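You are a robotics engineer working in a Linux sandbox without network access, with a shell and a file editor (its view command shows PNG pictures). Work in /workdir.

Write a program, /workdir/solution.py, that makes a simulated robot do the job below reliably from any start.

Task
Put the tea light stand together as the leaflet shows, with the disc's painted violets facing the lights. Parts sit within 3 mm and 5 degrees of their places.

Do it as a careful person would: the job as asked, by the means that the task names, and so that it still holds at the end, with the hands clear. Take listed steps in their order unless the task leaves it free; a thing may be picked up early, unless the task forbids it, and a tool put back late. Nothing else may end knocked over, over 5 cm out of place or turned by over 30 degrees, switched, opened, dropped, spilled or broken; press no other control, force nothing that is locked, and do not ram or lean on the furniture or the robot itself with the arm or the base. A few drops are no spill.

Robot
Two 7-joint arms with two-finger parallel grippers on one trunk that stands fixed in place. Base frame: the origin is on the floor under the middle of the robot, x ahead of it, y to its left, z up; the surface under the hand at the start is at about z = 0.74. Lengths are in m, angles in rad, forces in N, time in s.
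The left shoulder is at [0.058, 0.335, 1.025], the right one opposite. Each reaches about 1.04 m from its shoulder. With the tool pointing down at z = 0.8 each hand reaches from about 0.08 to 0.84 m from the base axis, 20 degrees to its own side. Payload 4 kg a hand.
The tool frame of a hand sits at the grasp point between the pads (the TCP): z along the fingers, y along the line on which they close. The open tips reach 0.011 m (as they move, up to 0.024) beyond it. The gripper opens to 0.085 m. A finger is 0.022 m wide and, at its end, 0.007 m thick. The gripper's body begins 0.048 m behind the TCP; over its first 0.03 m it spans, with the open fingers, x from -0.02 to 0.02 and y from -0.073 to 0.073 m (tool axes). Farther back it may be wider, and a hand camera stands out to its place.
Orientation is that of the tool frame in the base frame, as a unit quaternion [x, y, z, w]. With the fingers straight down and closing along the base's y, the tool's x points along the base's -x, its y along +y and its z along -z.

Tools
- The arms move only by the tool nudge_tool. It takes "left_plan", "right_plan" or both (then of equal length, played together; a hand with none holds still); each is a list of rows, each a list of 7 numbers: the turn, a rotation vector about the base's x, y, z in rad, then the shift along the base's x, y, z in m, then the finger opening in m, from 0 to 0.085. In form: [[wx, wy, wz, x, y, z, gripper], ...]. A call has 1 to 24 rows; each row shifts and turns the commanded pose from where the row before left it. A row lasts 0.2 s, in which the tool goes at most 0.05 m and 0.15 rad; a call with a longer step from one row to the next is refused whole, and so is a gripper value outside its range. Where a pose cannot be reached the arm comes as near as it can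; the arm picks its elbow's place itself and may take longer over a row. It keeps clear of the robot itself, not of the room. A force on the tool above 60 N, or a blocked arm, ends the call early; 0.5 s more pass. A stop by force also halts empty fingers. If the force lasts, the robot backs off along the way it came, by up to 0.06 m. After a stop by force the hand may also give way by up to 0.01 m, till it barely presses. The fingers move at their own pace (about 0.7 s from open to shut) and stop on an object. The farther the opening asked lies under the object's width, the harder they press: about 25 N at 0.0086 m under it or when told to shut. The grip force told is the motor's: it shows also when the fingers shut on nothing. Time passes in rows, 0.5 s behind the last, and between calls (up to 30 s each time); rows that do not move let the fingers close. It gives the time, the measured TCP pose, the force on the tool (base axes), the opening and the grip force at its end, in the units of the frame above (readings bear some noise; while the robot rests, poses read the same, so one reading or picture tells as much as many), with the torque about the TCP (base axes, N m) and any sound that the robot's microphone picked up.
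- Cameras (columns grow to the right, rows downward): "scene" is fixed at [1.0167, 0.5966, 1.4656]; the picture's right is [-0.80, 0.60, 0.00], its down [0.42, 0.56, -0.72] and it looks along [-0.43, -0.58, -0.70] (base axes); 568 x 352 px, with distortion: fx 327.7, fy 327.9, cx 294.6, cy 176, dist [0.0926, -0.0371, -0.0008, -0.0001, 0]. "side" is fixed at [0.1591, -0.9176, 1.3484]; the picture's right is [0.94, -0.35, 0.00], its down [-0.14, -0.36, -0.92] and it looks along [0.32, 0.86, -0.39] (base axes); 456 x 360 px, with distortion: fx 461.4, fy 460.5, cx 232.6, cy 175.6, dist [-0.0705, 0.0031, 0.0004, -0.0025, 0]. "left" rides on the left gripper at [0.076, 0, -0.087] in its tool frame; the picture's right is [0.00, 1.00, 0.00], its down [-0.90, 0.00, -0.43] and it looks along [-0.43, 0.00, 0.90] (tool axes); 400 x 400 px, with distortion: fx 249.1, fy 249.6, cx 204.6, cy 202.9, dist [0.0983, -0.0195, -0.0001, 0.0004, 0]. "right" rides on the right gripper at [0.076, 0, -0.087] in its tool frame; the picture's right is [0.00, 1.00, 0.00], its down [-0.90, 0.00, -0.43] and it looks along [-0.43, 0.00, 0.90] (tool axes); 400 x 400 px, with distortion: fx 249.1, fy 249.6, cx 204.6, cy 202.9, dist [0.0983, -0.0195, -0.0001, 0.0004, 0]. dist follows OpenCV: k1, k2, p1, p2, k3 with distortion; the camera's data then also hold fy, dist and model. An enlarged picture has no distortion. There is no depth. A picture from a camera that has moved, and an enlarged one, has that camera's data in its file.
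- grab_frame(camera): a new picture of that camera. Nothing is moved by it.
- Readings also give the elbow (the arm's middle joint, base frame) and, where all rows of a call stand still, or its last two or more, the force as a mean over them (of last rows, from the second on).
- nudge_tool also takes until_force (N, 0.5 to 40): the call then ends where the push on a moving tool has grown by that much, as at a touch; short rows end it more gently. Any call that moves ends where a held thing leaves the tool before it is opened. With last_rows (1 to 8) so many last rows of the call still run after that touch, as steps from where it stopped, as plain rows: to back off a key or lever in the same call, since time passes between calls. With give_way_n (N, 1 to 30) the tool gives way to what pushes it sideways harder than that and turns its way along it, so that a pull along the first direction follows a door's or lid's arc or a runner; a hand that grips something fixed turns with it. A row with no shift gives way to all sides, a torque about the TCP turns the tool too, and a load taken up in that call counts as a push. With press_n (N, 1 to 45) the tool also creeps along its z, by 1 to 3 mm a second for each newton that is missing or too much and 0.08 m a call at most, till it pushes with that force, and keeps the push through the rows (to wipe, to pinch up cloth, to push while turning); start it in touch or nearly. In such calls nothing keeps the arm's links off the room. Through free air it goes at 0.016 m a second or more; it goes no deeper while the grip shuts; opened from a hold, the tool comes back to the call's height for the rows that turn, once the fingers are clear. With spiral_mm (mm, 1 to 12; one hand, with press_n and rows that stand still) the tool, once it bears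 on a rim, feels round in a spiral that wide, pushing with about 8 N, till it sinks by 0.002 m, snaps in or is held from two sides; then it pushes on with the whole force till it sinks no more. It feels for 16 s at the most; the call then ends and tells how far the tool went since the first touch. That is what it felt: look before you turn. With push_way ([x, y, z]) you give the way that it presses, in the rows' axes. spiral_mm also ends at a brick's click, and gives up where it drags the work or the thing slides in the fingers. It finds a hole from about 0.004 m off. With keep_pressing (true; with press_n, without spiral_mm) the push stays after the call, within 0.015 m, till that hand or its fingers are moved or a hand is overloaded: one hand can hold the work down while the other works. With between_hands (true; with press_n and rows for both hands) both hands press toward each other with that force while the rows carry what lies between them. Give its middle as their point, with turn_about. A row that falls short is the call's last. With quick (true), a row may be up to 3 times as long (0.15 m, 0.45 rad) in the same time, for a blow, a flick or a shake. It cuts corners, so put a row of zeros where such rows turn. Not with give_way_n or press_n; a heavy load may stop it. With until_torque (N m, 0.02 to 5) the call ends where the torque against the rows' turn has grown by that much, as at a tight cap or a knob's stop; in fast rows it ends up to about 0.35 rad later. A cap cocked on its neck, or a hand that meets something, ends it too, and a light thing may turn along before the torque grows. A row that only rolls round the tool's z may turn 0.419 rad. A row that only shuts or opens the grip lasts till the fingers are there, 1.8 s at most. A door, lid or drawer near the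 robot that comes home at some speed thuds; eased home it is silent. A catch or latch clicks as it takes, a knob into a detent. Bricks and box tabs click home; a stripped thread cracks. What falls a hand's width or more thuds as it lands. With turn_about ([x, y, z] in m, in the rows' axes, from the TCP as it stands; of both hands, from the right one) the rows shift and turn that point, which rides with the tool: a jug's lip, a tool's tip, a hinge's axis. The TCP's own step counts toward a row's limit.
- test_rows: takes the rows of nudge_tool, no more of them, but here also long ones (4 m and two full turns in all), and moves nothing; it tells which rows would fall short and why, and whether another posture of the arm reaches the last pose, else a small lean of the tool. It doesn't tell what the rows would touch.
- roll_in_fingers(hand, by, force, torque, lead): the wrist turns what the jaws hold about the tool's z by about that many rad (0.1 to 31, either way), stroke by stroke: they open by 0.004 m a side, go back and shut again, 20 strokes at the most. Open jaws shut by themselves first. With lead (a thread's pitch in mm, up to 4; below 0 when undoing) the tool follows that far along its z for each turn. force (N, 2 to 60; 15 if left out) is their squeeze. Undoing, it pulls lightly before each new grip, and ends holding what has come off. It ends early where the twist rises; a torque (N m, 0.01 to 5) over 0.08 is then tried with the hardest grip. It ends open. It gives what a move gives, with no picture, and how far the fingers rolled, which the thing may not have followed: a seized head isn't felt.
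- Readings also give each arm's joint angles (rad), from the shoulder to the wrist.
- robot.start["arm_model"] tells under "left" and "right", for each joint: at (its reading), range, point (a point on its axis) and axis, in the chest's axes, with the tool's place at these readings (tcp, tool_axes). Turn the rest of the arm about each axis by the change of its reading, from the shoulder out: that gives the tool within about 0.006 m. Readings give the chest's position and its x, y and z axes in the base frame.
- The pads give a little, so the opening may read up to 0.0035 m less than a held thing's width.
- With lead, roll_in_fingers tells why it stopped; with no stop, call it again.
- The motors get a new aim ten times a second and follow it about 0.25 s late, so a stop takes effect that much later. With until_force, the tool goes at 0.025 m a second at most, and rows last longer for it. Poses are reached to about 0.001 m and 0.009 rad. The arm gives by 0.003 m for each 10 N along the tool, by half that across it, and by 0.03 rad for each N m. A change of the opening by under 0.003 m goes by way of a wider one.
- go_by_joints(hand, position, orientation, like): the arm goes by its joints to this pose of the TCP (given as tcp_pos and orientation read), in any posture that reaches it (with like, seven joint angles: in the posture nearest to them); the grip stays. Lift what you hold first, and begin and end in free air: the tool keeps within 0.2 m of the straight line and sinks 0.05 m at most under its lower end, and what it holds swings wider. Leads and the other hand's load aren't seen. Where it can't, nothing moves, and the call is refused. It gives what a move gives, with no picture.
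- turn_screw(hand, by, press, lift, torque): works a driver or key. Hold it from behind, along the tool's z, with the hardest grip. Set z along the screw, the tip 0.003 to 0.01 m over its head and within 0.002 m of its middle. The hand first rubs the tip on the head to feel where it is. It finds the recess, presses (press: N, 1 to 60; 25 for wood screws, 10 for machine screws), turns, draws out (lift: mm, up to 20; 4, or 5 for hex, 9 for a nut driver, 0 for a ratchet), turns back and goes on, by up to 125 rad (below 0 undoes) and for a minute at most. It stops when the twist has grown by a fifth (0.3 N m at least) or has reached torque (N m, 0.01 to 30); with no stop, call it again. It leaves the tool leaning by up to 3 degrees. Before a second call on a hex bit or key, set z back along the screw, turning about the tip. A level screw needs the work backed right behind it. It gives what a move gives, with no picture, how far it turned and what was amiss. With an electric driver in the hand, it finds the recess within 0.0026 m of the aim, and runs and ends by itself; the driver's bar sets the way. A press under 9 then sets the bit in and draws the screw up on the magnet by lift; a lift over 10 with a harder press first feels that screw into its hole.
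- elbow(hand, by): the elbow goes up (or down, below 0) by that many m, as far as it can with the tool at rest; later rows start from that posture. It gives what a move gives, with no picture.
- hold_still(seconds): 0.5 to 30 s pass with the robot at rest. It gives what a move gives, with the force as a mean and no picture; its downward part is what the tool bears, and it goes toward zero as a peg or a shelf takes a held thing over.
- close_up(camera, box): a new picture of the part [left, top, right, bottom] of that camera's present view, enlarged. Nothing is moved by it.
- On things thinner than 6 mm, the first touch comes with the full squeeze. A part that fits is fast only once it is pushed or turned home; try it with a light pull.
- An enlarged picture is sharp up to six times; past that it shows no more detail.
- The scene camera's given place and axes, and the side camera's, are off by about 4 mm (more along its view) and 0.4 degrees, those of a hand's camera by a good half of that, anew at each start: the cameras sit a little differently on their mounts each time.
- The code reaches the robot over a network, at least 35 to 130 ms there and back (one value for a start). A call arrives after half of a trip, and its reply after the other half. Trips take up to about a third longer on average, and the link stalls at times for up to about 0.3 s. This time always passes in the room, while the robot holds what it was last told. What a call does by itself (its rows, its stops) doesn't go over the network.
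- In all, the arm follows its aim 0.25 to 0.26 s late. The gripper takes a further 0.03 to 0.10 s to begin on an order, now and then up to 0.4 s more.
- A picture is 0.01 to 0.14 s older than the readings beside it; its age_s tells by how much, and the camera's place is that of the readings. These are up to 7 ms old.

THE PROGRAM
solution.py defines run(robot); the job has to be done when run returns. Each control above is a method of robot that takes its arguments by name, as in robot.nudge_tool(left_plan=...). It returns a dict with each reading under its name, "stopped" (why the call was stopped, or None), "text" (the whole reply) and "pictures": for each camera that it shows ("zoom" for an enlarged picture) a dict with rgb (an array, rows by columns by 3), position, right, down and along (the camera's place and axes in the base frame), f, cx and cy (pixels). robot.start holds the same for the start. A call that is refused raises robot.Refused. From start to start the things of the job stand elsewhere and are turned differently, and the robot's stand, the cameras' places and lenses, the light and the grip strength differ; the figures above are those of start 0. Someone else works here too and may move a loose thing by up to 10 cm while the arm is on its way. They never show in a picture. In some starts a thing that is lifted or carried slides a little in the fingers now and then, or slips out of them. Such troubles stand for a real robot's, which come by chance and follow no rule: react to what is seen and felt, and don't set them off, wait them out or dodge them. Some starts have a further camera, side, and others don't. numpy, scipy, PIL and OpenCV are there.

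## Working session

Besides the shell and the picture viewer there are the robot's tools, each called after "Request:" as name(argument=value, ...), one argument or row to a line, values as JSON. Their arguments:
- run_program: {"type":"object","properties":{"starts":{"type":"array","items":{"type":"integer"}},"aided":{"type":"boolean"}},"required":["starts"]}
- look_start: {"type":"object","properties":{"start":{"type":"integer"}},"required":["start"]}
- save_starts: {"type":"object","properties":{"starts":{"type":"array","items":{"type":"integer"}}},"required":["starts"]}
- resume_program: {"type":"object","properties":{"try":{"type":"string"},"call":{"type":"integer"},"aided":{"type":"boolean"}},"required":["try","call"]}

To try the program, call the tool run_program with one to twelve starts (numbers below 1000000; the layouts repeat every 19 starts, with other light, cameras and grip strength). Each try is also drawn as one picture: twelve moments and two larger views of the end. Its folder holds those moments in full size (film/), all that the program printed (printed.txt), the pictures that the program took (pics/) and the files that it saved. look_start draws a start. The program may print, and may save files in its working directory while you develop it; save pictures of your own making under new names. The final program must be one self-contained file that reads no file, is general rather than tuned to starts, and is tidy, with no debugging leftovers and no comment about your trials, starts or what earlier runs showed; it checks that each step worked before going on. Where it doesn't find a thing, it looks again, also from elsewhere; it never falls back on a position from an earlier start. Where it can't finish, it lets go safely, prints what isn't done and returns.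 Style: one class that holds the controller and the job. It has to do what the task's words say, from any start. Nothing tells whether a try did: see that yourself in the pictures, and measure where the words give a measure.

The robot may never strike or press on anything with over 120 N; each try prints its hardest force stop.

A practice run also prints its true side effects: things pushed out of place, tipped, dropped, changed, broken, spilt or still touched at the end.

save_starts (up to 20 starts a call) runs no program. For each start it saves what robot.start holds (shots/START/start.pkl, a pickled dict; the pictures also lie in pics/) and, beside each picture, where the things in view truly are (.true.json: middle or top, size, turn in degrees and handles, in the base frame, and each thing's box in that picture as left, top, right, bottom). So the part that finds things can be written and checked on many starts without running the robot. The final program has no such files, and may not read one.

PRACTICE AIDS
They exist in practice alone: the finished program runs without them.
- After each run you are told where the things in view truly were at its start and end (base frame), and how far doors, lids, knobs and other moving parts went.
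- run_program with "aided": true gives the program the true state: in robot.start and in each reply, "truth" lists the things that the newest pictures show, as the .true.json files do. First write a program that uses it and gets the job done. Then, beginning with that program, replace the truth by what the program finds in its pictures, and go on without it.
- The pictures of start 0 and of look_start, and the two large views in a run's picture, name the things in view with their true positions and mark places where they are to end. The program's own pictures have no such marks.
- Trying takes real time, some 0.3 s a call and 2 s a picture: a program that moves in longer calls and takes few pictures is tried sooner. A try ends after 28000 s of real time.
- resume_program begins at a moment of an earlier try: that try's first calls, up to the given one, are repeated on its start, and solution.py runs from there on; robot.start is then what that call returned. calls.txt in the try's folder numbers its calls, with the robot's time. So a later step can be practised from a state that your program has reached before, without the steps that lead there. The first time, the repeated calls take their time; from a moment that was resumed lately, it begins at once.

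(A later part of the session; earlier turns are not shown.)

```bash
cd /workdir && wc -l src/*.py && cat dev/build.sh && cat src/d_job.py
```

```text
  273 src/a_core.py
  454 src/b_parts.py
  104 src/b_toppled.py
  175 src/c_plan.py
  579 src/d_job.py
 1585 total
#!/bin/sh
# build.sh [extra files...]: dev build with hooks; build.sh final: clean
cd /workdir
if [ "$1" = final ]; then cat src/[a-d]_*.py > solution.py; else cat src/[a-d]_*.py dev/hooks.py "$@" > solution.py; fi
python3 -m py_compile solution.py && wc -l solution.py


# ---------------------------------------------------------------- the controller and the job

PARKING = {"left": tool_pose([0.43, LEFTMOST, 1.07], np.pi), "right": tool_pose([0.42, -0.56, 1.07], np.pi)}
SURVEY_STATIONS = [(0.47, 0.35, 3.8, -0.1), (0.44, 0.24, 3.1, -0.1), (0.51, 0.2, 2.5, -0.1),  # x, y, yaw, tilt
                   (0.54, 0.34, 1.3, 0.35), (0.48, 0.04, 1.4, 0.4), (0.44, -0.12, 2.2, 0.55)]
SURVEY_BOXES = [(0, 10, 232, 242), (168, 10, 400, 242)]
FINGER_BOXES = [(20, 230, 150, 360), (255, 230, 385, 360)]
HELD_DISC_BOX = (145, 280, 265, 400)
PAUSE = [[0] * 6]
SURE = 0.6
MOST_STEPS, MOST_SETBACKS = 90, 14


class Assembler:
    """Does the job with one hand at a time, the other parked. A step that fails raises RuntimeError."""

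    def __init__(self, robot):
        self.robot, self.readings = robot, robot.start
        self.arms = {hand: SimpleNamespace(opening=OPEN, offset=0 * Z, skew=np.eye(3), cast=np.ones(3),
                                           mount=np.eye(4), mount_support=0, aim_slack=0.004) for hand in SIDE}
        self.hand = "left"
        self.table = TABLE
        self.stand = self.stand_seen_by = self.holder = self.leaflet = self.room = self.first_sketches = None
        self.seats = [SimpleNamespace(kind=kind, pose=frame(place + (kind.height - kind.sunk) * Z), state="open", hand=None)
                      for kind, places in ((DISC, [SLOT]), (LIGHT, RECESSES), (CHIMNEY, RECESSES)) for place in places]
        self.loose = []
        self.load = None
        self.surveys, self.survey_due, self.setbacks = 0, True, 0

    # ------------------------------------------------------------ moving

    @property
    def arm(self):
        return self.arms[self.hand]

    def reading(self, name):
        return self.readings[f"{self.hand}_{name}"]

    def reported_tool(self):
        return frame(self.reading("tcp_pos"), Rotation.from_quat(self.reading("orientation")).as_rotvec())

    def tool(self):
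        """The tool's pose in the frame in which its camera's places are given."""
        pose = shifted(self.reported_tool(), self.arm.offset)
        pose[:3, :3] = self.arm.skew @ pose[:3, :3]
        return pose

    def play(self, rows, **guard):
        """Plays rows, and tells whether the guard ended them."""
        for first in range(0, len(rows), 24):
            plan = [[*map(float, row), self.arm.opening] for row in rows[first:first + 24]]
            self.readings = self.robot.nudge_tool(**{f"{self.hand}_plan": plan}, **guard)
            if self.load and (self.reading("width") < self.load.kind.width / 2
                              or "left the tool" in (self.readings["stopped"] or "")):
                name, self.load = self.load.kind.name, None
                raise RuntimeError(f"the {name} slipped out of the fingers")
            if self.readings["stopped"] and not guard:
                raise RuntimeError(self.readings["stopped"])
            if self.readings["stopped"]:
                return True
        return False

    def grip(self, opening):
        self.arm.opening = opening
        self.play(2 * PAUSE)

    def step_to(self, goal, step):
        self.play(rows_along(straight_path(self.hand, self.tool(), goal), step) + PAUSE)

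    def miss(self, goal):
        """How far the finger tips may be from where a tool pose puts them."""
        return apart(self.tool(), goal) + 0.1 * norm(rotation_vector(self.tool() @ inverse(goal)))

    def move(self, goal, step=0.025):
        for _ in range(3):
            if self.miss(goal) > 0.004:
                self.step_to(goal, step)

    def travel(self, goal, opening=OPEN):
        """Goes up, across and down to a pose, clear of everything. An empty hand takes the opening on the way."""
        start, step = self.tool(), 0.03 if self.load else 0.045
        balls = self.balls() if self.load else np.vstack([self.balls(), hand_balls(opening)])
        path = clear_path(self.hand, start, goal, balls, self.blocks(), self.table + (0 if self.load else 0.13))
        if path[0, 2] > start[2, 3] + 0.002:
            self.step_to(shifted(start, (path[0, 2] - start[2, 3]) * Z), 0.025)
        if not self.load:
            self.arm.opening = opening
        self.play(rows_along(path, step) + PAUSE)
        if path[-1, 2] > goal[2, 3] + 0.002:
            self.move(poses_on(path[-1:])[0])
        self.move(goal)
        if self.miss(goal) > 0.02:
            raise RuntimeError("the arm fell short")

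    def creep(self, stages, step, force):
        """Goes through poses until it touches something, and tells whether it did.

        The arm lands a little off at random, so its offset is averaged over the stages.
        """
        believed = self.tool()
        for count, stage in enumerate(stages, 2):
            if self.play(rows_along(straight_path(self.hand, believed, stage), step), until_force=force):
                return True
            believed = blend(stage, self.tool(), 1 / count)
        return False

    def use(self, hand):
        if hand != self.hand:
            self.travel(PARKING[self.hand])
            self.hand = hand

    def take_posture(self):
        """Raises the hand and parks it with the elbow up."""
        self.move(shifted(self.tool(), max(1.07 - self.tool()[2, 3], 0) * Z))
        place = PARKING[self.hand]
        try:
            self.readings = self.robot.go_by_joints(hand=self.hand, position=place[:3, 3].tolist(), like=ELBOW_UP,
                                                    orientation=Rotation.from_matrix(place[:3, :3]).as_quat().tolist())
        except self.robot.Refused:
            self.travel(place)

    def balls(self):
        if self.load:
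            return np.vstack([hand_balls(self.load.kind.width), part_balls(self.load.kind, self.load.in_hand)])
        return hand_balls(self.arm.opening)

    def blocks(self, without=None):
        """The obstacles, the table first."""
        blocks = [block(np.eye(4), (2, 2), self.table)]
        for pose, half in ((self.stand, STAND_HALF), (self.holder, HOLDER_HALF + 0.003)):
            if pose is not None:
                blocks.append(block(pose, half, self.table + 2 * half[2]))
        if self.leaflet is not None:
            blocks += [block(self.leaflet @ frame((height / LEAFLET.slope + 0.02) * X),
                             (0.035, LEAFLET.width / 2 + 0.01), self.table + height)
                       for height in np.linspace(0, LEAFLET.height, 11)[1:]]
        for kind, pose in self.seated(without) + [(part.kind, part.pose) for part in self.loose if part is not without]:
            blocks += blocks_of(kind, pose)
        return np.array(blocks)

    # ------------------------------------------------------------ looking

    def picture(self, box):
        picture = self.robot.close_up(camera=self.hand, box=[int(round(edge)) for edge in box])["pictures"]["zoom"]
        seen, reported = camera_pose(picture) @ inverse(CAMERA), self.reported_tool()
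        self.arm.offset, self.arm.skew = (seen - reported)[:3, 3], seen[:3, :3] @ reported[:3, :3].T
        return picture

    def zoom(self, box):
        return make_view(self.picture(box), self.arm.mount, self.arm.cast)

    def look(self, point, radius):
        """An enlarged view of what is within a radius of a point."""
        local = apply(inverse(self.tool() @ CAMERA @ self.arm.mount), point)
        slope = local[:2] / local[2]
        middle = LENS.middle + LENS.f * slope * (1 + LENS.k1 * norm(slope) ** 2 + LENS.k2 * norm(slope) ** 4)
        half = np.clip(LENS.f * radius / local[2], 34, LENS.size / 2)
        middle = np.clip(middle, half, LENS.size - half)
        return self.zoom([*(middle - half), *(middle + half)])

    def visit(self, target, distance, sides=(1, 1)):
        """Takes the camera to two sides of a target, and yields at each."""
        twist = arm_shape(self.hand, self.tool())[1]
        tools = viewpoints(self.hand, target, distance, self.blocks(), sides)
        for tool in sorted(tools, key=lambda tool: abs(arm_shape(self.hand, tool)[1] - twist)):
            self.travel(tool)
            yield

    def sight_test(self):
        """A function that tells which points the hand, its load or a thing hides from the camera where it is now."""
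        balls, blocks = self.balls(), self.blocks()[2:]
        middles, camera = place_balls(self.tool(), balls), (self.tool() @ CAMERA)[:3, 3]

        def hidden(points):
            probes = points + np.linspace(0.01, 0.65, 30)[:, None, None] * (camera - points)
            beside, above = beside_and_above(probes, blocks)
            return (((beside < 0.002) & (above < 0.001)).any(axis=(0, 2))
                    | (norm(probes[:, :, None] - middles) < balls[:, 3] + 0.003).any(axis=(0, 2)))

        return hidden

    def look_at_stand(self):
        view = self.look(self.stand[:3, 3], 0.12)
        view.hidden = self.sight_test()
        return view

    def measure_stand(self, views):
        stand, aim, support = fit_stand_and_aim(views, self.stand, self.arm.aim_slack)
        if support < 0.45:
            raise RuntimeError("the stand isn't where it was")
        self.arm.mount, self.arm.aim_slack = self.arm.mount @ aim, FIXED
        self.stand, self.stand_seen_by, self.table = stand, self.hand, stand[2, 3] - 2 * STAND_HALF[2]

    def examine(self, kind, guess, with_stand=False):
        """The pose of a part from two close views, or None if it isn't there."""
        if is_toppled(kind, guess):
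            middle = guess @ frame(-kind.height / 2 * Z)
            return measure_toppled([self.look(middle[:3, 3], 3 * kind.radius) for _ in self.visit(middle, 0.14)],
                                   kind, middle[:3, 3])
        views, stand_views = [], []
        for _ in self.visit(guess, kind.view_distance, (0, 1) if kind is DISC else (1, 1)):
            views.append(self.look(guess[:3, 3], kind.radius + 0.027))
            stand_views += [self.look_at_stand()] if with_stand else []
        if with_stand:
            self.measure_stand(stand_views)
        return measure_disc(views, guess) if kind is DISC else measure_round(views, kind, guess)

    def sweep(self):
        """Views of this hand's half of the table, from other places each time."""
        side, pictures = SIDE[self.hand], []
        detour = 0.03 * min(self.surveys, 1) * (rotation(2.4 * self.surveys * Z) @ X + X)
        for x, y, yaw, tilt in SURVEY_STATIONS:
            self.travel(tool_pose(detour + [x, y * side, 1.07], yaw * side, -tilt * Y))
            pictures += [self.picture(box) for box in SURVEY_BOXES]
            if self.arm.mount_support < 0.75 and abs(y) < 0.21:
                mount, support = fit_mount([make_view(self.picture(box)) for box in FINGER_BOXES])
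                if support > self.arm.mount_support:
                    self.arm.mount, self.arm.mount_support, self.arm.aim_slack = mount, support, 0.004
        self.arm.cast = colour_cast(pictures, self.table)
        return [make_view(picture, self.arm.mount, self.arm.cast) for picture in pictures]

    def survey(self):
        """Finds everything on the table afresh."""
        views = []
        for self.hand in sorted(SIDE, key=lambda hand: hand != self.hand):
            self.take_posture()
        for hand in ("right", "left"):
            self.use(hand)
            views += self.sweep()
        self.surveys += 1
        leaflet = find_leaflet(views, self.table)
        self.leaflet = self.leaflet if leaflet is None else leaflet
        free = in_front_of(self.leaflet)
        stand = find_stand(views, self.table, free, self.stand)
        if stand is None:
            raise RuntimeError("the stand isn't in sight")
        self.stand, self.stand_seen_by, self.loose = stand, None, []
        self.room = bare_table(views, self.table)
        self.find_parts(views, free)
        self.survey_due = len(self.loose) < len(self.open_seats()) and self.surveys % 2 == 1

    def find_parts(self, views, free):
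        """Looks for the wanted parts on the table, then astray on the stand, then fallen over."""
        disc = find_disc(views, self.table, free) if self.open_seats(DISC) else None
        if disc is not None:
            self.note(DISC, [(disc, 1)])
            self.holder = self.holder if apart(disc, self.stand) < 0.09 else disc
        for kind, ground in product((LIGHT, CHIMNEY), (self.table, self.stand[2, 3] - 0.01)):
            if self.lacks(kind):
                self.note(kind, find_rounds(views, kind, ground, free))
        known = [(part.kind, part.pose) for part in self.loose if part.support > SURE]
        known += self.seated() + ([] if self.holder is None else [(DISC, self.holder)])
        sketches = [sketch_of(view, self.table, [part_balls(*thing)[:, :3] for thing in known]) for view in views]
        free = free & (norm(CELLS - self.stand[:2, 3]) < 0.55) & (np.abs(CELLS[..., 0] - 0.58) < 0.3)
        for kind in (LIGHT, CHIMNEY):
            if self.first_sketches and self.lacks(kind):
                new = [changes(sketch, earlier, self.table) for sketch, earlier in zip(sketches, self.first_sketches)]
                self.note(kind, find_toppled(new, kind, self.table, free))
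        self.first_sketches = self.first_sketches or sketches

    def lacks(self, kind):
        return sum(part.kind is kind and part.support > SURE for part in self.loose) < len(self.open_seats(kind))

    def note(self, kind, sightings):
        """Adds sightings to the loose parts of a kind, and keeps the surest separate ones, as many as are wanted."""
        parts = [part for part in self.loose if part.kind is kind]
        parts += [SimpleNamespace(kind=kind, pose=pose, support=support) for pose, support in sightings]
        middle, kept = frame(-kind.height / 2 * Z), []
        taken = [pose for other, pose in self.seated() if other is kind]
        for part in sorted(parts, key=lambda part: -part.support):
            if all(apart(part.pose @ middle, pose @ middle) > 1.5 * kind.radius for pose in taken):
                kept.append(part)
                taken.append(part.pose)
        self.loose = [part for part in self.loose if part.kind is not kind] + kept[:len(self.open_seats(kind))]

    # ------------------------------------------------------------ deciding

    def open_seats(self, kind=None):
        return [seat for seat in self.seats if seat.state == "open" and (kind is None or seat.kind is kind)]

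    def seated(self, without=None):
        """The kind and pose of each part that has been put in."""
        return [(seat.kind, self.stand @ seat.pose) for seat in self.seats if seat.state != "open" and seat is not without]

    def best_hand(self, kind, pose, goal, blocks):
        return min((best_grasp(hand, kind, pose, goal, blocks)[0] + 0.3 * (hand != self.hand), hand) for hand in SIDE)

    def next_pair(self):
        """The next part in the leaflet's order and its seat, paired off so that the least regripping is needed."""
        kind = self.open_seats()[0].kind
        parts, seats = [part for part in self.loose if part.kind is kind], self.open_seats(kind)
        if not parts:
            raise RuntimeError(f"no {kind.name} is in sight")
        cost = np.minimum([[self.best_hand(kind, part.pose, self.stand @ seat.pose, self.blocks(part))[0]
                            for seat in seats] for part in parts], 30)
        pairs = min((list(enumerate(order)) for order in permutations(range(len(seats)), len(parts))),
                    key=lambda pairs: sum(cost[pair] for pair in pairs))
        part, seat = min(pairs, key=lambda pair: cost[pair])
        return parts[part], seats[seat]

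    def stopovers(self, part, seat):
        """Poses on the bare table from which a hand can take a part to its seat, the best first."""
        blocks, goal = self.blocks(part), self.stand @ seat.pose
        room = np.minimum(self.room, 0.07)
        score = (room > 0.04) * (CELLS[..., 0] > self.stand[0, 3] - 0.17) * (1 + 8 * room - norm(CELLS - goal[:2, 3]))
        for cell in peaks(score, 40, 0.04, 0.5):
            spot = frame([*CELLS[cell], self.table + part.kind.height])
            if (beside_and_above(spot[:3, 3], blocks[1:])[0].min() > 0.045
                    and self.best_hand(part.kind, spot, goal, blocks)[0] < np.inf):
                yield spot

    def on_its_side(self, part, spots):
        """Lying poses at some spots from which a hand can stand a part up there."""
        kind, blocks = part.kind, self.blocks(part)
        for spot, way in product(spots, unit_circle(8)):
            pose = frame([*spot[:2, 3], self.table + kind.radius] + kind.height / 2 * way, tilt_onto(way))
            if self.best_hand(kind, pose, spot, blocks)[0] < 8:
                yield pose

    def route(self, part, seat):
        """The hand that is to move a part, and where it sets it down; None stands for the seat itself.

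        A toppled part is stood up on the table first, if need be after laying it down a better way.
        """
        kind, blocks, goal = part.kind, self.blocks(part), self.stand @ seat.pose
        cost, hand = self.best_hand(kind, part.pose, goal, blocks)
        if cost < np.inf and not is_toppled(kind, part.pose):
            return hand, None
        upright = [] if kind is DISC else list(islice(self.stopovers(part, seat), 16))
        for spots in (upright, self.on_its_side(part, upright[:6] if is_toppled(kind, part.pose) else [])):
            options = [(cost + 4 * apart(spot, goal), hand, spot) for spot in spots
                       for cost, hand in [self.best_hand(kind, part.pose, spot, blocks)] if cost < np.inf]
            if options:
                return min(options, key=lambda option: option[0])[1:]
        raise RuntimeError(f"no hand can get at the {kind.name}")

    # ------------------------------------------------------------ picking up

    def fetch(self):
        part, seat = self.next_pair()
        hand, stopover = self.route(part, seat)
        self.use(hand)
        if stopover is None and self.stand_seen_by != hand:
            self.measure_stand([self.look_at_stand() for _ in self.visit(self.stand, 0.16)])
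        pose = self.examine(part.kind, part.pose)
        if pose is None:
            raise RuntimeError(f"the {part.kind.name} isn't where it was")
        part.pose = pose
        goal = self.stand @ seat.pose if stopover is None else stopover
        cost, grasp = best_grasp(hand, part.kind, pose, goal, self.blocks(part))
        if cost == np.inf:
            return  # the closer look calls for another route
        self.take_hold(seat, pose, grasp)
        if self.lift(pose[:3, 2] if part.kind is DISC else Z):
            self.load.stopover = stopover
            self.loose = [other for other in self.loose if other is not part]

    def lift(self, up):
        """Lifts the load a little. If it slides far in the fingers, puts it back and lets go instead."""
        grasp, kind, depth = self.tool(), self.load.kind, self.load.in_hand[2, 3]
        self.step_to(shifted(grasp, 0.03 * up), 0.01)
        self.measure_load()
        if self.load.in_hand[2, 3] - depth < (0.006 if kind is LIGHT else 0.012):
            return True
        self.creep([grasp], 0.002, 4)
        self.load = None
        self.grip(kind.opening)
        return False

    def take_hold(self, seat, pose, grasp):
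        kind = seat.kind
        back = tip_reach(kind.opening) - part_balls(kind, inverse(grasp) @ pose)[:, 2].min() + 0.025
        self.travel(grasp @ frame(-back * Z), kind.opening)
        self.confirm(kind, pose)
        if self.creep([grasp @ frame(-share * back * Z) for share in (0.7, 0)], 0.005, 4) and self.miss(grasp) > 0.004:
            raise RuntimeError(f"the fingers met something on the way to the {kind.name}")
        self.confirm(kind, pose)
        self.grip(0.0)
        if not max(kind.width - 0.004, kind.width / 2) < self.reading("width") < kind.width + 0.002:
            self.grip(kind.opening if self.reading("width") > 0.001 else 0.004)
            raise RuntimeError(f"the fingers missed the {kind.name}")
        landed = inverse(self.tool()) @ grasp  # the pads centre the part, so only an error along them remains
        in_hand = frame(landed[:3, 3] * [1, 0, 1], rotation_vector(landed) * Y) @ inverse(grasp) @ pose
        self.load = SimpleNamespace(kind=kind, in_hand=in_hand, origin=pose, seat=seat, stopover=None)

    def confirm(self, kind, pose):
        """Makes sure that a standing light or chimney is still where the hand is going, if its rim is in sight."""
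        if (kind is DISC or is_toppled(kind, pose) or facing(pose, self.tool() @ CAMERA) < 0.3
                or self.sight_test()(pose[None, :3, 3] + kind.radius * (lean_of(pose) + 0.1) * Z).any()):
            return
        view = self.look(pose[:3, 3], kind.radius + 0.015)
        seen, support = fit_round([view], kind, pose, (0.003, 0.003, 0.002, 0.03, 0.03))
        if support[0] < 0.35 or apart(seen, pose) > 0.005:
            raise RuntimeError(f"the {kind.name} has been moved")

    def measure_load(self):
        """Looks how the load sits in the fingers now."""
        load = self.load
        if load.kind is DISC:
            view = self.zoom(HELD_DISC_BOX)
            load.in_hand = inverse(self.tool()) @ fit_held_disc(view, self.tool(), self.tool() @ load.in_hand)
        elif facing(load.in_hand, CAMERA) > 0.15:
            view = self.look((self.tool() @ load.in_hand)[:3, 3] - 0.01 * Z, load.kind.radius + 0.02)
            load.in_hand = inverse(self.tool()) @ fit_held_round(view, load.kind, self.tool(), self.tool() @ load.in_hand)

    # ------------------------------------------------------------ setting down

    def deliver(self):
        if self.load.stopover is None:
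            self.insert(self.load.seat)
        else:
            self.set_down(self.load.stopover)

    def hover(self, goal):
        """Brings the load over a goal, and gives that goal turned about its axis as suits the hand."""
        kind = self.load.kind
        goals = rolls_of(kind, goal)[:1 if kind is DISC else None]
        tools = shifted(goals, 2 * RELEASE_HEIGHT * Z) @ inverse(self.load.in_hand)
        turning = np.abs(arm_shape(self.hand, tools)[1] - arm_shape(self.hand, self.tool())[1])
        cost = awkwardness(self.hand, tools, kind.width + RELEASE_GAP, self.blocks()) + 0.05 * turning
        if cost.min() == np.inf:
            raise RuntimeError(f"the {kind.name} can't be set down as it is held")
        self.travel(shifted(tools[cost.argmin()], (kind.sunk + HEADROOM) * Z))
        self.measure_load()
        return goals[cost.argmin()]

    def lower(self, goal):
        """Lowers the load until it bears on something, and tells how far above the goal that is."""
        load = self.load
        tool = goal @ inverse(load.in_hand)
        if not self.creep([shifted(tool, (load.kind.sunk + gap) * Z) for gap in (0.02, 0.01, 0.004)], 0.005, 4):
            self.creep([shifted(tool, -0.006 * Z)], 0.0013, 4)
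        self.measure_load()
        for _ in range(2):
            if load.kind is DISC and load.in_hand[2, 3] > DEEPEST_SEEN:
                self.grip_deeper()
        return (self.tool() @ load.in_hand - goal)[2, 3]

    def grip_deeper(self):
        """Slides the loosened fingers down the standing disc."""
        self.grip(0.005)
        self.creep([shifted(self.tool(), -0.02 * Z)], 0.002, 4)
        self.grip(0.0)
        self.measure_load()

    def insert(self, seat):
        kind = self.load.kind
        goal = self.hover(self.stand @ seat.pose)
        stand, support = fit_stand([self.look_at_stand()], self.stand, rise=FIXED)
        if support[0] < 0.3:
            raise RuntimeError("the stand isn't where it was")
        goal = blend(goal, stand @ inverse(self.stand) @ goal, 0.5 if apart(stand, self.stand) < 0.0015 else 1)
        for offset in (0 * Y, Y, -Y, X, -X):
            if self.lower(shifted(goal, 0.0012 * stand[:3, :3] @ offset)) < (0.008 if kind is DISC else 0.0035):
                break
            self.step_to(shifted(self.tool(), 0.02 * Z), 0.01)
            self.measure_load()
        else:
            raise RuntimeError(f"the {kind.name} doesn't go in")
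        self.let_go(goal)
        seat.state, seat.hand = "unchecked", self.hand
        if not self.open_seats():
            self.seats[0].state = "unchecked"

    def set_down(self, spot):
        kind = self.load.kind
        goal = self.hover(spot)
        if self.lower(goal) > 0.012:
            raise RuntimeError(f"something is in the way of the {kind.name}")
        self.let_go(goal)
        self.loose.append(SimpleNamespace(kind=kind, pose=goal))

    def let_go(self, goal):
        """Takes the push off the load, opens the fingers and draws them out upward."""
        kind, tool = self.load.kind, shifted(self.tool(), 0.0005 * Z)
        if kind is DISC:
            self.hold_plumb(goal, tool[2, 3])
        else:
            self.step_to(tool, 0.001)
        self.load = None
        for opening in (0.005, 0.002, kind.opening) if kind is DISC else (kind.width + RELEASE_GAP,):
            self.grip(opening)  # a second, gentle pinch steadies the disc
        self.step_to(shifted(self.tool(), (kind.height + 0.01) * Z), 0.015)

    def hold_plumb(self, goal, height):
        """The slot has play: the disc stays upright only if it is let go plumb and free of the slot's walls."""
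        tool = goal @ inverse(self.load.in_hand)
        tool[2, 3] = height
        for attempt in range(12):
            self.step_to(blend(self.tool(), tool, 0.7 if attempt else 1), 0.002)
            error = inverse(goal) @ self.tool() @ self.load.in_hand
            lean, foot = error[1, 2], error[1, 3] - DISC.radius * error[1, 2]
            if max(abs(lean) / 0.002, abs(foot) / 0.0004) < 1 + 0.15 * attempt:
                break

    # ------------------------------------------------------------ checking

    def check(self, seat):
        """Looks whether a part sits in its place."""
        self.use(seat.hand)
        kind = seat.kind
        pose = self.examine(kind, self.stand @ seat.pose, with_stand=True)
        goal, axis = self.stand @ seat.pose, 1 if kind is DISC else 2
        if (pose is None or pose[:3, axis] @ goal[:3, axis] < np.cos(0.12)
                or apart(pose, goal) > (0.008 if kind is DISC else 0.0029)):
            seat.state = "open"
            self.loose.append(SimpleNamespace(kind=kind, pose=goal if pose is None else pose))
            raise RuntimeError(f"the {kind.name} doesn't sit in its place")
        if kind is DISC and abs(pose[2, 1]) > (0.012 if self.open_seats() else 0.026):
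            self.set_upright(seat, pose)
        else:
            seat.state = "done"

    def set_upright(self, seat, pose):
        """Straightens a disc that leans in the slot, since it would go on sagging."""
        goal = self.stand @ seat.pose
        rolled = np.clip((inverse(goal) @ pose)[0, 3], -0.002, 0.002)
        plumb = goal @ frame(rolled * X, rolled / DISC.radius * Y)
        cost, grasp = best_grasp(self.hand, DISC, plumb, goal, self.blocks(seat))
        if cost == np.inf:
            raise RuntimeError("there is no room to straighten the disc")
        self.take_hold(seat, plumb, grasp)
        self.let_go(goal)

    # ------------------------------------------------------------ the whole job

    def put_aside(self):
        """Sets the load down where it can be taken up again."""
        load = self.load
        goes_back = load.kind is DISC or is_toppled(load.kind, load.origin)
        spot = load.origin if goes_back else next(self.stopovers(load, load.seat), load.origin)
        self.room[norm(CELLS - spot[:2, 3]) < 0.08] = 0
        self.set_down(spot)

    def withdraw(self):
        """Parks the hand. A load that found no better place is lowered straight down first."""
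        if self.load:
            self.creep([shifted(self.tool(), (self.table - self.tool()[2, 3]) * Z)], 0.003, 4)
            opening, self.load = self.load.kind.opening, None
            self.grip(opening)
        self.travel(PARKING[self.hand])

    def advance(self):
        unchecked = [seat for seat in self.seats if seat.state == "unchecked"]
        if self.survey_due:
            if self.load:
                self.put_aside()
            self.survey()
        elif self.load:
            self.deliver()
        elif unchecked:
            self.check(unchecked[-1])
        else:
            self.fetch()

    def undone(self):
        return [seat.kind.name for seat in self.seats if seat.state != "done"]

    def attempt(self, step):
        try:
            step()
        except (RuntimeError, self.robot.Refused) as setback:
            print(f"Setback: {setback}.")
            self.setbacks, self.survey_due = self.setbacks + 1, True

    def run(self):
        for _ in range(MOST_STEPS):
            if self.undone() and self.setbacks <= MOST_SETBACKS:
                self.attempt(self.advance)
        if self.load:
            self.attempt(self.put_aside)
        self.attempt(self.withdraw)
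        print(f"Not in place: {', '.join(self.undone())}." if self.undone() else "The stand is assembled.")


def run(robot):
    Assembler(robot).run()
```

```bash
cd /workdir && cat src/a_core.py src/c_plan.py
```

```text
"""Assembles the tea light stand: disc into the slot, lights into the rings, chimneys over them.

Everything is measured with the hand cameras, by fitting the parts' outlines to enlarged pictures.
Poses are 4x4 matrices in the base frame; lengths are in m, angles in rad.
"""
from itertools import chain, combinations, islice, permutations, product
from types import SimpleNamespace

import cv2
import numpy as np
from scipy.ndimage import gaussian_filter1d
from scipy.spatial.transform import Rotation

# The robot
SIDE = {"left": 1, "right": -1}
SHOULDER = {hand: np.array([0.058, 0.335 * side, 1.025]) for hand, side in SIDE.items()}
UPPER_ARM, FOREARM, WRIST_TO_TCP = 0.42, 0.314, 0.31
ELBOW_UP = [0.1, 0.5, -0.3, 1.15, 0.15, 1.5, 0.0]
OPEN = 0.085
TABLE = 0.74
CAMERA_PLACE = (0.0757, 0.0, -0.0872)
CAMERA_PITCH = 0.4437
LENS = SimpleNamespace(f=249.3, middle=np.array([204.6, 202.9]), k1=0.0983, k2=-0.0195, size=400)

X, Y, Z = np.eye(3)


# ---------------------------------------------------------------- geometry

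def rotation(vector):
    return cv2.Rodrigues(np.asarray(vector, float))[0]


def rotation_vector(matrix):
    return Rotation.from_matrix(matrix[:3, :3]).as_rotvec()


def frame(place=(0, 0, 0), turn=(0, 0, 0)):
    pose = np.eye(4)
    pose[:3, :3] = rotation(turn)
    pose[:3, 3] = place
    return pose


def apply(pose, points):
    return np.asarray(points) @ pose[:3, :3].T + pose[:3, 3]


def shifted(pose, by):
    return frame(by) @ pose


def norm(vectors):
    return np.linalg.norm(vectors, axis=-1)


def unit(vectors):
    return vectors / np.maximum(norm(vectors), 1e-9)[..., None]


def wrap(angle):
    return (angle + np.pi) % (2 * np.pi) - np.pi


def azimuth(vector):
    return np.arctan2(vector[1], vector[0])


def tilt_onto(axis):
    """The shortest turn that takes the vertical onto an axis."""
    across = np.cross(Z, axis)
    return unit(across) * np.arctan2(norm(across), axis[2])


def lean_of(pose):
    return np.arccos(np.clip(pose[2, 2], -1, 1))


def facing(pose, camera):
    """The cosine between a pose's z axis and the way from there to a camera."""
    return pose[:3, 2] @ (camera - pose)[:3, 3] / apart(camera, pose)


def apart(one, other):
    return norm(one[:3, 3] - other[:3, 3])


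def blend(one, other, share):
    step = inverse(one) @ other
    return one @ frame(share * step[:3, 3], share * rotation_vector(step))


def unit_circle(count):
    angles = np.linspace(0, 2 * np.pi, count, endpoint=False)
    return np.column_stack([np.cos(angles), np.sin(angles), np.zeros(count)])


inverse = np.linalg.inv
DOWN = frame(turn=np.pi * Y)
CAMERA = frame(CAMERA_PLACE, -CAMERA_PITCH * Y) @ frame(turn=np.pi / 2 * Z)


def tool_pose(place, yaw, tilt=(0, 0, 0)):
    return frame(place, tilt) @ frame(turn=yaw * Z) @ DOWN


def yaw_and_tilt(tool):
    tilt = tilt_onto(-tool[:3, 2])
    return azimuth(rotation(-tilt) @ -tool[:3, 0]), tilt


def tip_reach(opening):
    """How far the finger tips reach beyond the TCP; they swing forward as they shut."""
    return np.sqrt(0.05715 ** 2 - (opening / 2 - 0.0049) ** 2) - 0.0326


# ---------------------------------------------------------------- pictures

def camera_pose(picture):
    pose = frame(picture["position"])
    axes = np.column_stack([picture["right"], picture["down"], picture["along"]])
    pose[:3, :3] = Rotation.from_matrix(axes).as_matrix()
    return pose


def make_view(picture, mount=np.eye(4), cast=(1, 1, 1)):
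    """An enlarged picture with its true camera pose, split into channels that ignore exposure."""
    rgb = picture["rgb"].astype(np.float32) / np.float32(cast)
    red, green, blue = cv2.split(rgb)
    total = red + green + blue + 30
    glare = np.clip((picture["rgb"].max(axis=2).astype(np.float32) - 235) / 20, 0, 1)
    view = SimpleNamespace(
        pose=camera_pose(picture) @ mount, f=picture["f"], hidden=None,
        middle=np.array([picture["cx"], picture["cy"]]) - 0.5, size=np.array(red.shape[::-1]),
        grey=np.log(total + 60), wood=4 * (red - blue) / total,
        lilac=(0.7 * red + 1.3 * blue - 2 * green) / total, leaf=(green - red) / total)
    view.wax = 6 * np.clip(view.lilac, 0, 0.09) + 0.1 * glare
    view.pale_wax = view.wax + 0.3 * view.grey
    return view


def project(view, points):
    """Pixels of points, and the picture's scale there in pixels per metre."""
    local = (points - view.pose[:3, 3]) @ view.pose[:3, :3]
    scale = view.f / np.maximum(local[..., 2], 1e-3)
    return local[..., :2] * scale[..., None] + view.middle, scale


def rays(view, pixels):
    return unit(np.insert((pixels - view.middle) / view.f, 2, 1, axis=-1)) @ view.pose[:3, :3].T


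def in_picture(view, pixels):
    return ((pixels >= 0) & (pixels <= view.size - 1)).all(axis=-1)


def sample(image, pixels):
    flat = pixels.reshape(-1, 2).astype(np.float32)
    padded = np.pad(flat, ((0, -len(flat) % 256), (0, 0))).reshape(-1, 256, 2)
    values = cv2.remap(image, padded, None, cv2.INTER_LINEAR, borderMode=cv2.BORDER_REPLICATE)
    return values.ravel()[:len(flat)].reshape(pixels.shape[:-1])


def blurred(image, by):
    return cv2.GaussianBlur(image, (0, 0), by)


def thickened(image, by):
    return cv2.dilate(image, cv2.getStructuringElement(cv2.MORPH_ELLIPSE, (2 * round(by) + 1,) * 2))


# ---------------------------------------------------------------- fitting outlines

FIXED = 1e-5
REACHES = [0.008, 0.005, 0.003, 0.002, 0.0012, 0.0012]
CLOSE_REACHES = [0.0012, 0.0012, 0.0008, 0.0006, 0.0006]
PROFILES = {"rise": (1, np.positive), "fall": (1, np.negative), "step": (1, np.abs),
            "groove": (2, np.positive), "ridge": (2, np.negative)}


def line(start, end, outward, channel, profile, width=0.0003, count=16):
    """A straight feature; the profile tells what the channel does across it, going outward."""
    along = unit(np.subtract(end, start))
    return SimpleNamespace(points=np.linspace(start, end, count), along=np.tile(along, (count, 1)),
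                           outward=np.tile(outward, (count, 1)), channel=channel, profile=profile, width=width)


def circle(middle, radius, channel, profile, width=0.0003, count=48, turn=(0, 0, 0)):
    """A round feature, level unless turned."""
    axes = rotation(turn)
    outward = unit_circle(count) @ axes.T
    return SimpleNamespace(points=middle + radius * outward, along=np.cross(axes[:, 2], outward),
                           outward=outward, channel=channel, profile=profile, width=width)


def find_feature(view, pose, feature, reach):
    """Searches across a feature for where the picture shows it, up to `reach` from where it should be."""
    pixels, scale = project(view, apply(pose, feature.points))
    along = project(view, apply(pose, feature.points + 1e-4 * feature.along))[0] - pixels
    outward = project(view, apply(pose, feature.points + 1e-4 * feature.outward))[0] - pixels
    across = unit(along[:, ::-1] * [1, -1])
    across *= np.where((across * outward).sum(axis=1) < 0, -1, 1)[:, None]
    width = max(feature.width, 0.8 / scale.mean(), reach / 10)
    step = min(width / 3, 1e-4 + reach / 50)
    offsets = step * np.arange(-int((reach + 3 * width) / step), int((reach + 3 * width) / step) + 1)
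    probes = pixels[:, None] + (across * scale[:, None])[:, None] * offsets[:, None]
    order, sense = PROFILES[feature.profile]
    response = gaussian_filter1d(sample(getattr(view, feature.channel), probes), width / step, order=order, truncate=5)
    response = sense(response) * (width / step) ** order
    near = np.flatnonzero(np.abs(offsets) <= reach)
    best, rows = near[response[:, near].argmax(axis=1)], np.arange(len(pixels))
    before, peak, after = (response[rows, best + k] for k in (-1, 0, 1))
    offset = offsets[best] + step * np.clip((after - before) / np.maximum(4 * peak - 2 * before - 2 * after, 1e-9), -1, 1)
    spots = pixels + across * (scale * offset)[:, None]
    return SimpleNamespace(
        seen=in_picture(view, pixels), spots=spots, across=across / scale[:, None],
        found=in_picture(view, spots) & (peak > 0.025) & (peak >= before) & (peak >= after))


def fit(views, features, pose_of, slack, reaches, visible=None):
    """Fits the parameters of pose_of(parameters, view), each of which is zero give or take its slack.

    Gives the parameters, and for each view the share of the visible outline that bears them out.
    """
    slack = np.asarray(slack, float)
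    parameters = np.zeros(len(slack))
    for reach in reaches:
        sightings = []
        for view in views:
            pose = pose_of(parameters, view)
            hits = [find_feature(view, pose, feature, reach) for feature in features]
            points = np.vstack([feature.points for feature in features])
            seen, found, spots, across = (np.concatenate([getattr(hit, key) for hit in hits])
                                          for key in ("seen", "found", "spots", "across"))
            if visible:
                seen &= visible(view, pose, points)
            use = seen & found
            sightings.append((view, points[use], spots[use], across[use], seen.sum()))

        def misses(trial):
            return [((project(view, apply(pose_of(trial, view), points))[0] - spots) * across).sum(axis=1)
                    for view, points, spots, across, _ in sightings]

        noise = max(0.0002, reach / 6)
        for _ in range(4):
            miss = np.concatenate(misses(parameters))
            slopes = np.column_stack([(np.concatenate(misses(parameters + 1e-5 * nudge)) - miss) / 1e-5
                                      for nudge in np.eye(len(slack))])
            weighted = slopes.T / (noise ** 2 + miss ** 2) / 4
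            parameters = parameters - np.linalg.solve(weighted @ slopes + np.diag(slack ** -2),
                                                      weighted @ miss + parameters / slack ** 2)
    support = [(np.abs(miss) < 0.5 * reaches[-1]).sum() / max(sighting[-1], 12)
               for miss, sighting in zip(misses(parameters), sightings)]
    return parameters, np.array(support)


def fit_pose(views, features, guess, slack, reaches, visible=None):
    """Refines a pose; the slack is that of its shifts along and turns about its own axes."""
    def pose_of(parameters, view=None):
        return guess @ frame(parameters[:3], parameters[3:])

    parameters, support = fit(views, features, pose_of, slack, reaches, visible)
    return pose_of(parameters), support


def best_of(fits, enough=0.7):
    """The first of a run of fits that is well borne out, else the best."""
    tried = []
    for pose, support in fits:
        tried.append((pose, support))
        if support.min() > enough:
            break
    return max(tried, key=lambda entry: entry[1].mean())


# ---------------------------------------------------------------- reach and clearance

RELEASE_HEIGHT, RELEASE_GAP = 0.002, 0.012
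HEADROOM = 0.034
LEFTMOST = 0.51  # farther out, the hand or the elbow would come near the wall beside the table


def arm_shape(hand, tools):
    """For tool poses, with the elbow up: the strain (0 at ease, over 1 out of reach) and the twist of the wrist."""
    wrist = tools[..., :3, 3] - WRIST_TO_TCP * tools[..., :3, 2] - SHOULDER[hand]
    span, level = norm(wrist), norm(wrist[..., :2])
    rise = np.arctan2(wrist[..., 2], level) + np.arccos(
        np.clip((UPPER_ARM ** 2 + span ** 2 - FOREARM ** 2) / (2 * UPPER_ARM * span), -1, 1))
    elbow = UPPER_ARM * ((np.cos(rise) / level)[..., None] * wrist * [1, 1, 0] + np.sin(rise)[..., None] * Z)
    forearm = np.einsum("...i,...ij->...j", wrist - elbow, tools[..., :3, :3])
    bend = np.arctan2(norm(forearm[..., :2]), forearm[..., 2])
    twist = np.arctan2(forearm[..., 1], forearm[..., 0])
    leftmost = np.maximum(tools[..., 1, 3], (wrist + SHOULDER[hand])[..., 1] + 0.4 * (1 + tools[..., 2, 2]))
    strain = np.max([0 * span, (span - 0.68) / 0.042, (rise - 1.3) / 0.15, (bend - 1.75) / 0.2, (0.55 - bend) / 0.2,
                     (np.abs(twist) - 2.05) / 0.5, 1 + (leftmost - LEFTMOST) / 0.06], axis=0)
    return strain, twist


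def block(pose, half, top, radius=0.0):
    """An obstacle: everything below a level rectangle whose outline is widened by a radius."""
    return [*pose[:2, 3], azimuth(pose[:3, 0]), *half[:2], radius, top]


def blocks_of(kind, pose):
    if kind is DISC:
        level = frame(pose[:3, 3], (azimuth(pose[:3, 1]) - np.pi / 2) * Z)
        return [block(level, (DISC.radius * np.cos(angle), 0.003), pose[2, 3] + DISC.radius * np.sin(angle + 0.3))
                for angle in (0.1, 0.4, 0.7, 1.0, 1.27)]
    top = pose[2, 3] + kind.radius * np.sin(lean_of(pose)) - kind.height * min(pose[2, 2], 0)
    return [block(pose @ frame(-depth * Z), (0, 0), top, kind.radius) for depth in np.linspace(0, kind.height, 3)]


def hand_balls(opening):
    """The hand as balls (x, y, z, radius) in the tool frame: body, camera and fingers."""
    tip, pad = tip_reach(opening), opening / 2
    balls = [(0, 0, z, 0.045) for z in (-0.11, -0.15, -0.2, -0.25, -0.3)]
    balls += [(-0.04, 0, -0.09, 0.015), (0.083, 0, -0.1, 0.024)]
    for side in (-1, 1):
        balls += [(x, side * (pad + 0.0035), tip - back, 0.004)
                  for x in (-0.0075, 0, 0.0075) for back in (0.004, 0.012, 0.02, 0.028)]
        balls += [(0, side * (pad + 0.01), tip - 0.04, 0.013), (0, side * (pad + 0.014), tip - 0.06, 0.019),
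                  (0, side * 0.05, -0.075, 0.023), (0.06, side * 0.025, -0.16, 0.03)]
    return np.array(balls)


def part_balls(kind, pose):
    if kind is DISC:
        middles = (DISC.radius - 0.007) * unit_circle(24)[:, [0, 2, 1]]
    else:
        middles = np.vstack([(kind.radius - 0.006) * unit_circle(9) - depth * Z
                             for depth in np.linspace(0.006, kind.height - 0.006, round(kind.height / 0.012))])
    return np.insert(apply(pose, middles), 3, 0.008, axis=1)


def place_balls(tools, balls):
    return balls[:, :3] @ np.swapaxes(tools[..., :3, :3], -1, -2) + tools[..., None, :3, 3]


def beside_and_above(points, blocks):
    """How far each point is beside and above each block."""
    east, north = points[..., None, 0] - blocks[:, 0], points[..., None, 1] - blocks[:, 1]
    cos, sin = np.cos(blocks[:, 2]), np.sin(blocks[:, 2])
    beside = np.hypot(np.maximum(np.abs(east * cos + north * sin) - blocks[:, 3], 0),
                      np.maximum(np.abs(north * cos - east * sin) - blocks[:, 4], 0)) - blocks[:, 5]
    return np.maximum(beside, 0), points[..., None, 2] - blocks[:, 6]


def awkwardness(hand, tools, opening, blocks):
    """A cost for each tool pose, infinite where the hand can't get there from above or would touch something."""
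    strain = np.maximum(arm_shape(hand, tools)[0], arm_shape(hand, shifted(tools, 0.06 * Z))[0])
    tilt = np.arccos(np.clip(-tools[..., 2, 2], -1, 1))
    possible = (strain < 1) & (tilt < 0.9)
    balls = hand_balls(opening)
    beside, above = beside_and_above(place_balls(tools[possible], balls), blocks)
    gaps = (np.hypot(beside, np.maximum(above, 0)) - balls[:, 3:]).min(axis=-2)
    cost = np.where(possible, strain + tilt + np.abs(tools[..., 2, 1]), np.inf)
    cost[possible] += np.where(gaps < 0.001, np.inf, 3 * np.maximum(1 - gaps / 0.02, 0) ** 2).sum(axis=-1)
    return cost


def rolls_of(kind, pose):
    """The frames that a part's symmetry makes alike for gripping, the first with its y axis level."""
    if kind is DISC:
        return np.array([pose, pose @ frame(turn=np.pi * Z)])
    level = frame(pose[:3, 3], azimuth(pose[:3, 2]) * Z) @ frame(turn=lean_of(pose) * Y)
    return np.array([level @ frame(turn=roll * Z) for roll in np.arange(24) * np.pi / 12])


def grasps_of(kind, pose, short):
    """Tool poses that grip a part near the end that they come from, by pitch between the pads and by roll around it."""
    pitches = np.linspace(-np.pi, np.pi, 41)
    depths = kind.height / 2 - (kind.height / 2 - kind.pivot + short) * np.clip(1.5 * np.cos(pitches), -1, 1)
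    grasps = [frame(-depth * Z, pitch * Y) @ DOWN @ frame((kind.bite - tip_reach(kind.width)) * Z)
              for pitch, depth in zip(pitches, depths)]
    return rolls_of(kind, pose) @ np.array(grasps)[:, None]


def best_grasp(hand, kind, pose, goal, blocks):
    """The cost and tool pose of the best grip, as deep as there is room for, that takes a part to a goal."""
    for short in (0, 0.003, 0.005):
        grasps, releases = grasps_of(kind, pose, short), grasps_of(kind, shifted(goal, RELEASE_HEIGHT * Z), short)
        turning = np.abs(arm_shape(hand, grasps)[1][:, :, None] - arm_shape(hand, releases)[1][:, None])
        cost = (awkwardness(hand, grasps, kind.opening, blocks)[:, :, None] + 0.05 * turning + 1000 * short
                + awkwardness(hand, releases, kind.width + RELEASE_GAP, blocks)[:, None])
        if kind is DISC:
            cost[:, [0, 1], [1, 0]] = np.inf
        if cost.min() < np.inf:
            break
    return cost.min(), grasps[np.unravel_index(cost.argmin(), cost.shape)[:2]]


def viewpoints(hand, target, distance, blocks, sides=(1, 1)):
    """Two tool poses that point at a frame from above, with the camera well apart along its x or y (`sides`)."""
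    outward = rotation(azimuth(target[:3, 3] - SHOULDER[hand]) * Z) @ -Y
    lean = np.cross(Z, target[:3, 2]) * 0.5 / max(np.sin(lean_of(target)), 0.5)
    tilts, yaws = map(np.ravel, np.meshgrid([0, 0.15, -0.15, 0.3, -0.3, 0.45, 0.6, 0.8], np.arange(24) * np.pi / 12))
    tools = np.array([frame(target[:3, 3], lean + tilt * outward) @ tool_pose(distance * Z, yaw)
                      for tilt, yaw in zip(tilts, yaws)])
    cameras = (inverse(target) @ tools @ CAMERA)[:, :3, 3]
    slants = cameras[:, :2] / norm(cameras)[:, None] * sides
    cost = awkwardness(hand, tools, OPEN, blocks) + 0.1 * arm_shape(hand, tools)[1] ** 2 + 3 * np.abs(tilts)
    cost[norm(slants) < 0.28] = np.inf
    pairs = np.where(norm(slants[:, None] - slants) > 0.5, cost[:, None] + cost + np.cos(yaws[:, None] - yaws), np.inf)
    if pairs.min() == np.inf:
        raise RuntimeError("there is no room for a close look")
    return tools[list(np.unravel_index(pairs.argmin(), pairs.shape))]


# ---------------------------------------------------------------- paths

def straight_path(hand, start, goal, count=2):
    """Stations (x, y, z, yaw, tilt) between two tool poses, turning the way that the wrist can follow."""
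    def heading(tool):
        return azimuth(apply(tool, -WRIST_TO_TCP * Z) - SHOULDER[hand]) + arm_shape(hand, tool)[1]

    (start_yaw, start_tilt), (goal_yaw, goal_tilt) = yaw_and_tilt(start), yaw_and_tilt(goal)
    roughly = start_yaw + heading(goal) - heading(start)
    return np.linspace([*start[:3, 3], start_yaw, *start_tilt],
                       [*goal[:3, 3], roughly + wrap(goal_yaw - roughly), *goal_tilt], count)


def poses_on(path):
    return np.array([tool_pose(station[:3], station[3], station[4:]) for station in path])


def clear_path(hand, start, goal, balls, blocks, floor):
    """A path from above the start to above the goal that goes over or round the blocks."""
    options = []
    for bow in (0, -0.04, 0.04, -0.08, 0.08, -0.13):
        path = straight_path(hand, start, goal, 61)
        path[:, 0] += bow * np.sin(np.linspace(0, np.pi, len(path)))
        beside, above = beside_and_above(place_balls(poses_on(path), balls), blocks)
        lift = np.where(beside < balls[:, 3:] + 0.016, balls[:, 3:] + HEADROOM - above, 0).max(axis=(1, 2))
        height = np.maximum(path[:, 2] + np.maximum(lift, 0), floor)
        path[:, 2] = np.minimum(np.maximum.accumulate(height), np.maximum.accumulate(height[::-1])[::-1])
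        options.append((path[:, 2].max() + 0.15 * abs(bow) + 0.02 * arm_shape(hand, poses_on(path))[0].max() ** 4, path))
    return min(options, key=lambda option: option[0])[1]


def rows_along(path, step):
    """Rows for nudge_tool, without the opening, that follow a path in steps of a given length."""
    moves = np.diff(path, axis=0)
    rows = np.maximum(norm(moves[:, :3]) / step, (np.abs(moves[:, 3]) + norm(moves[:, 4:])) / 0.14) + 1e-9
    rows = np.append(0, np.cumsum(rows))
    ticks = np.linspace(0, rows[-1], int(np.ceil(rows[-1])) + 1)
    poses = poses_on(np.column_stack([np.interp(ticks, rows, column) for column in path.T]))
    return [[*rotation_vector(after @ inverse(before)), *(after - before)[:3, 3]]
            for before, after in zip(poses, poses[1:])]
```

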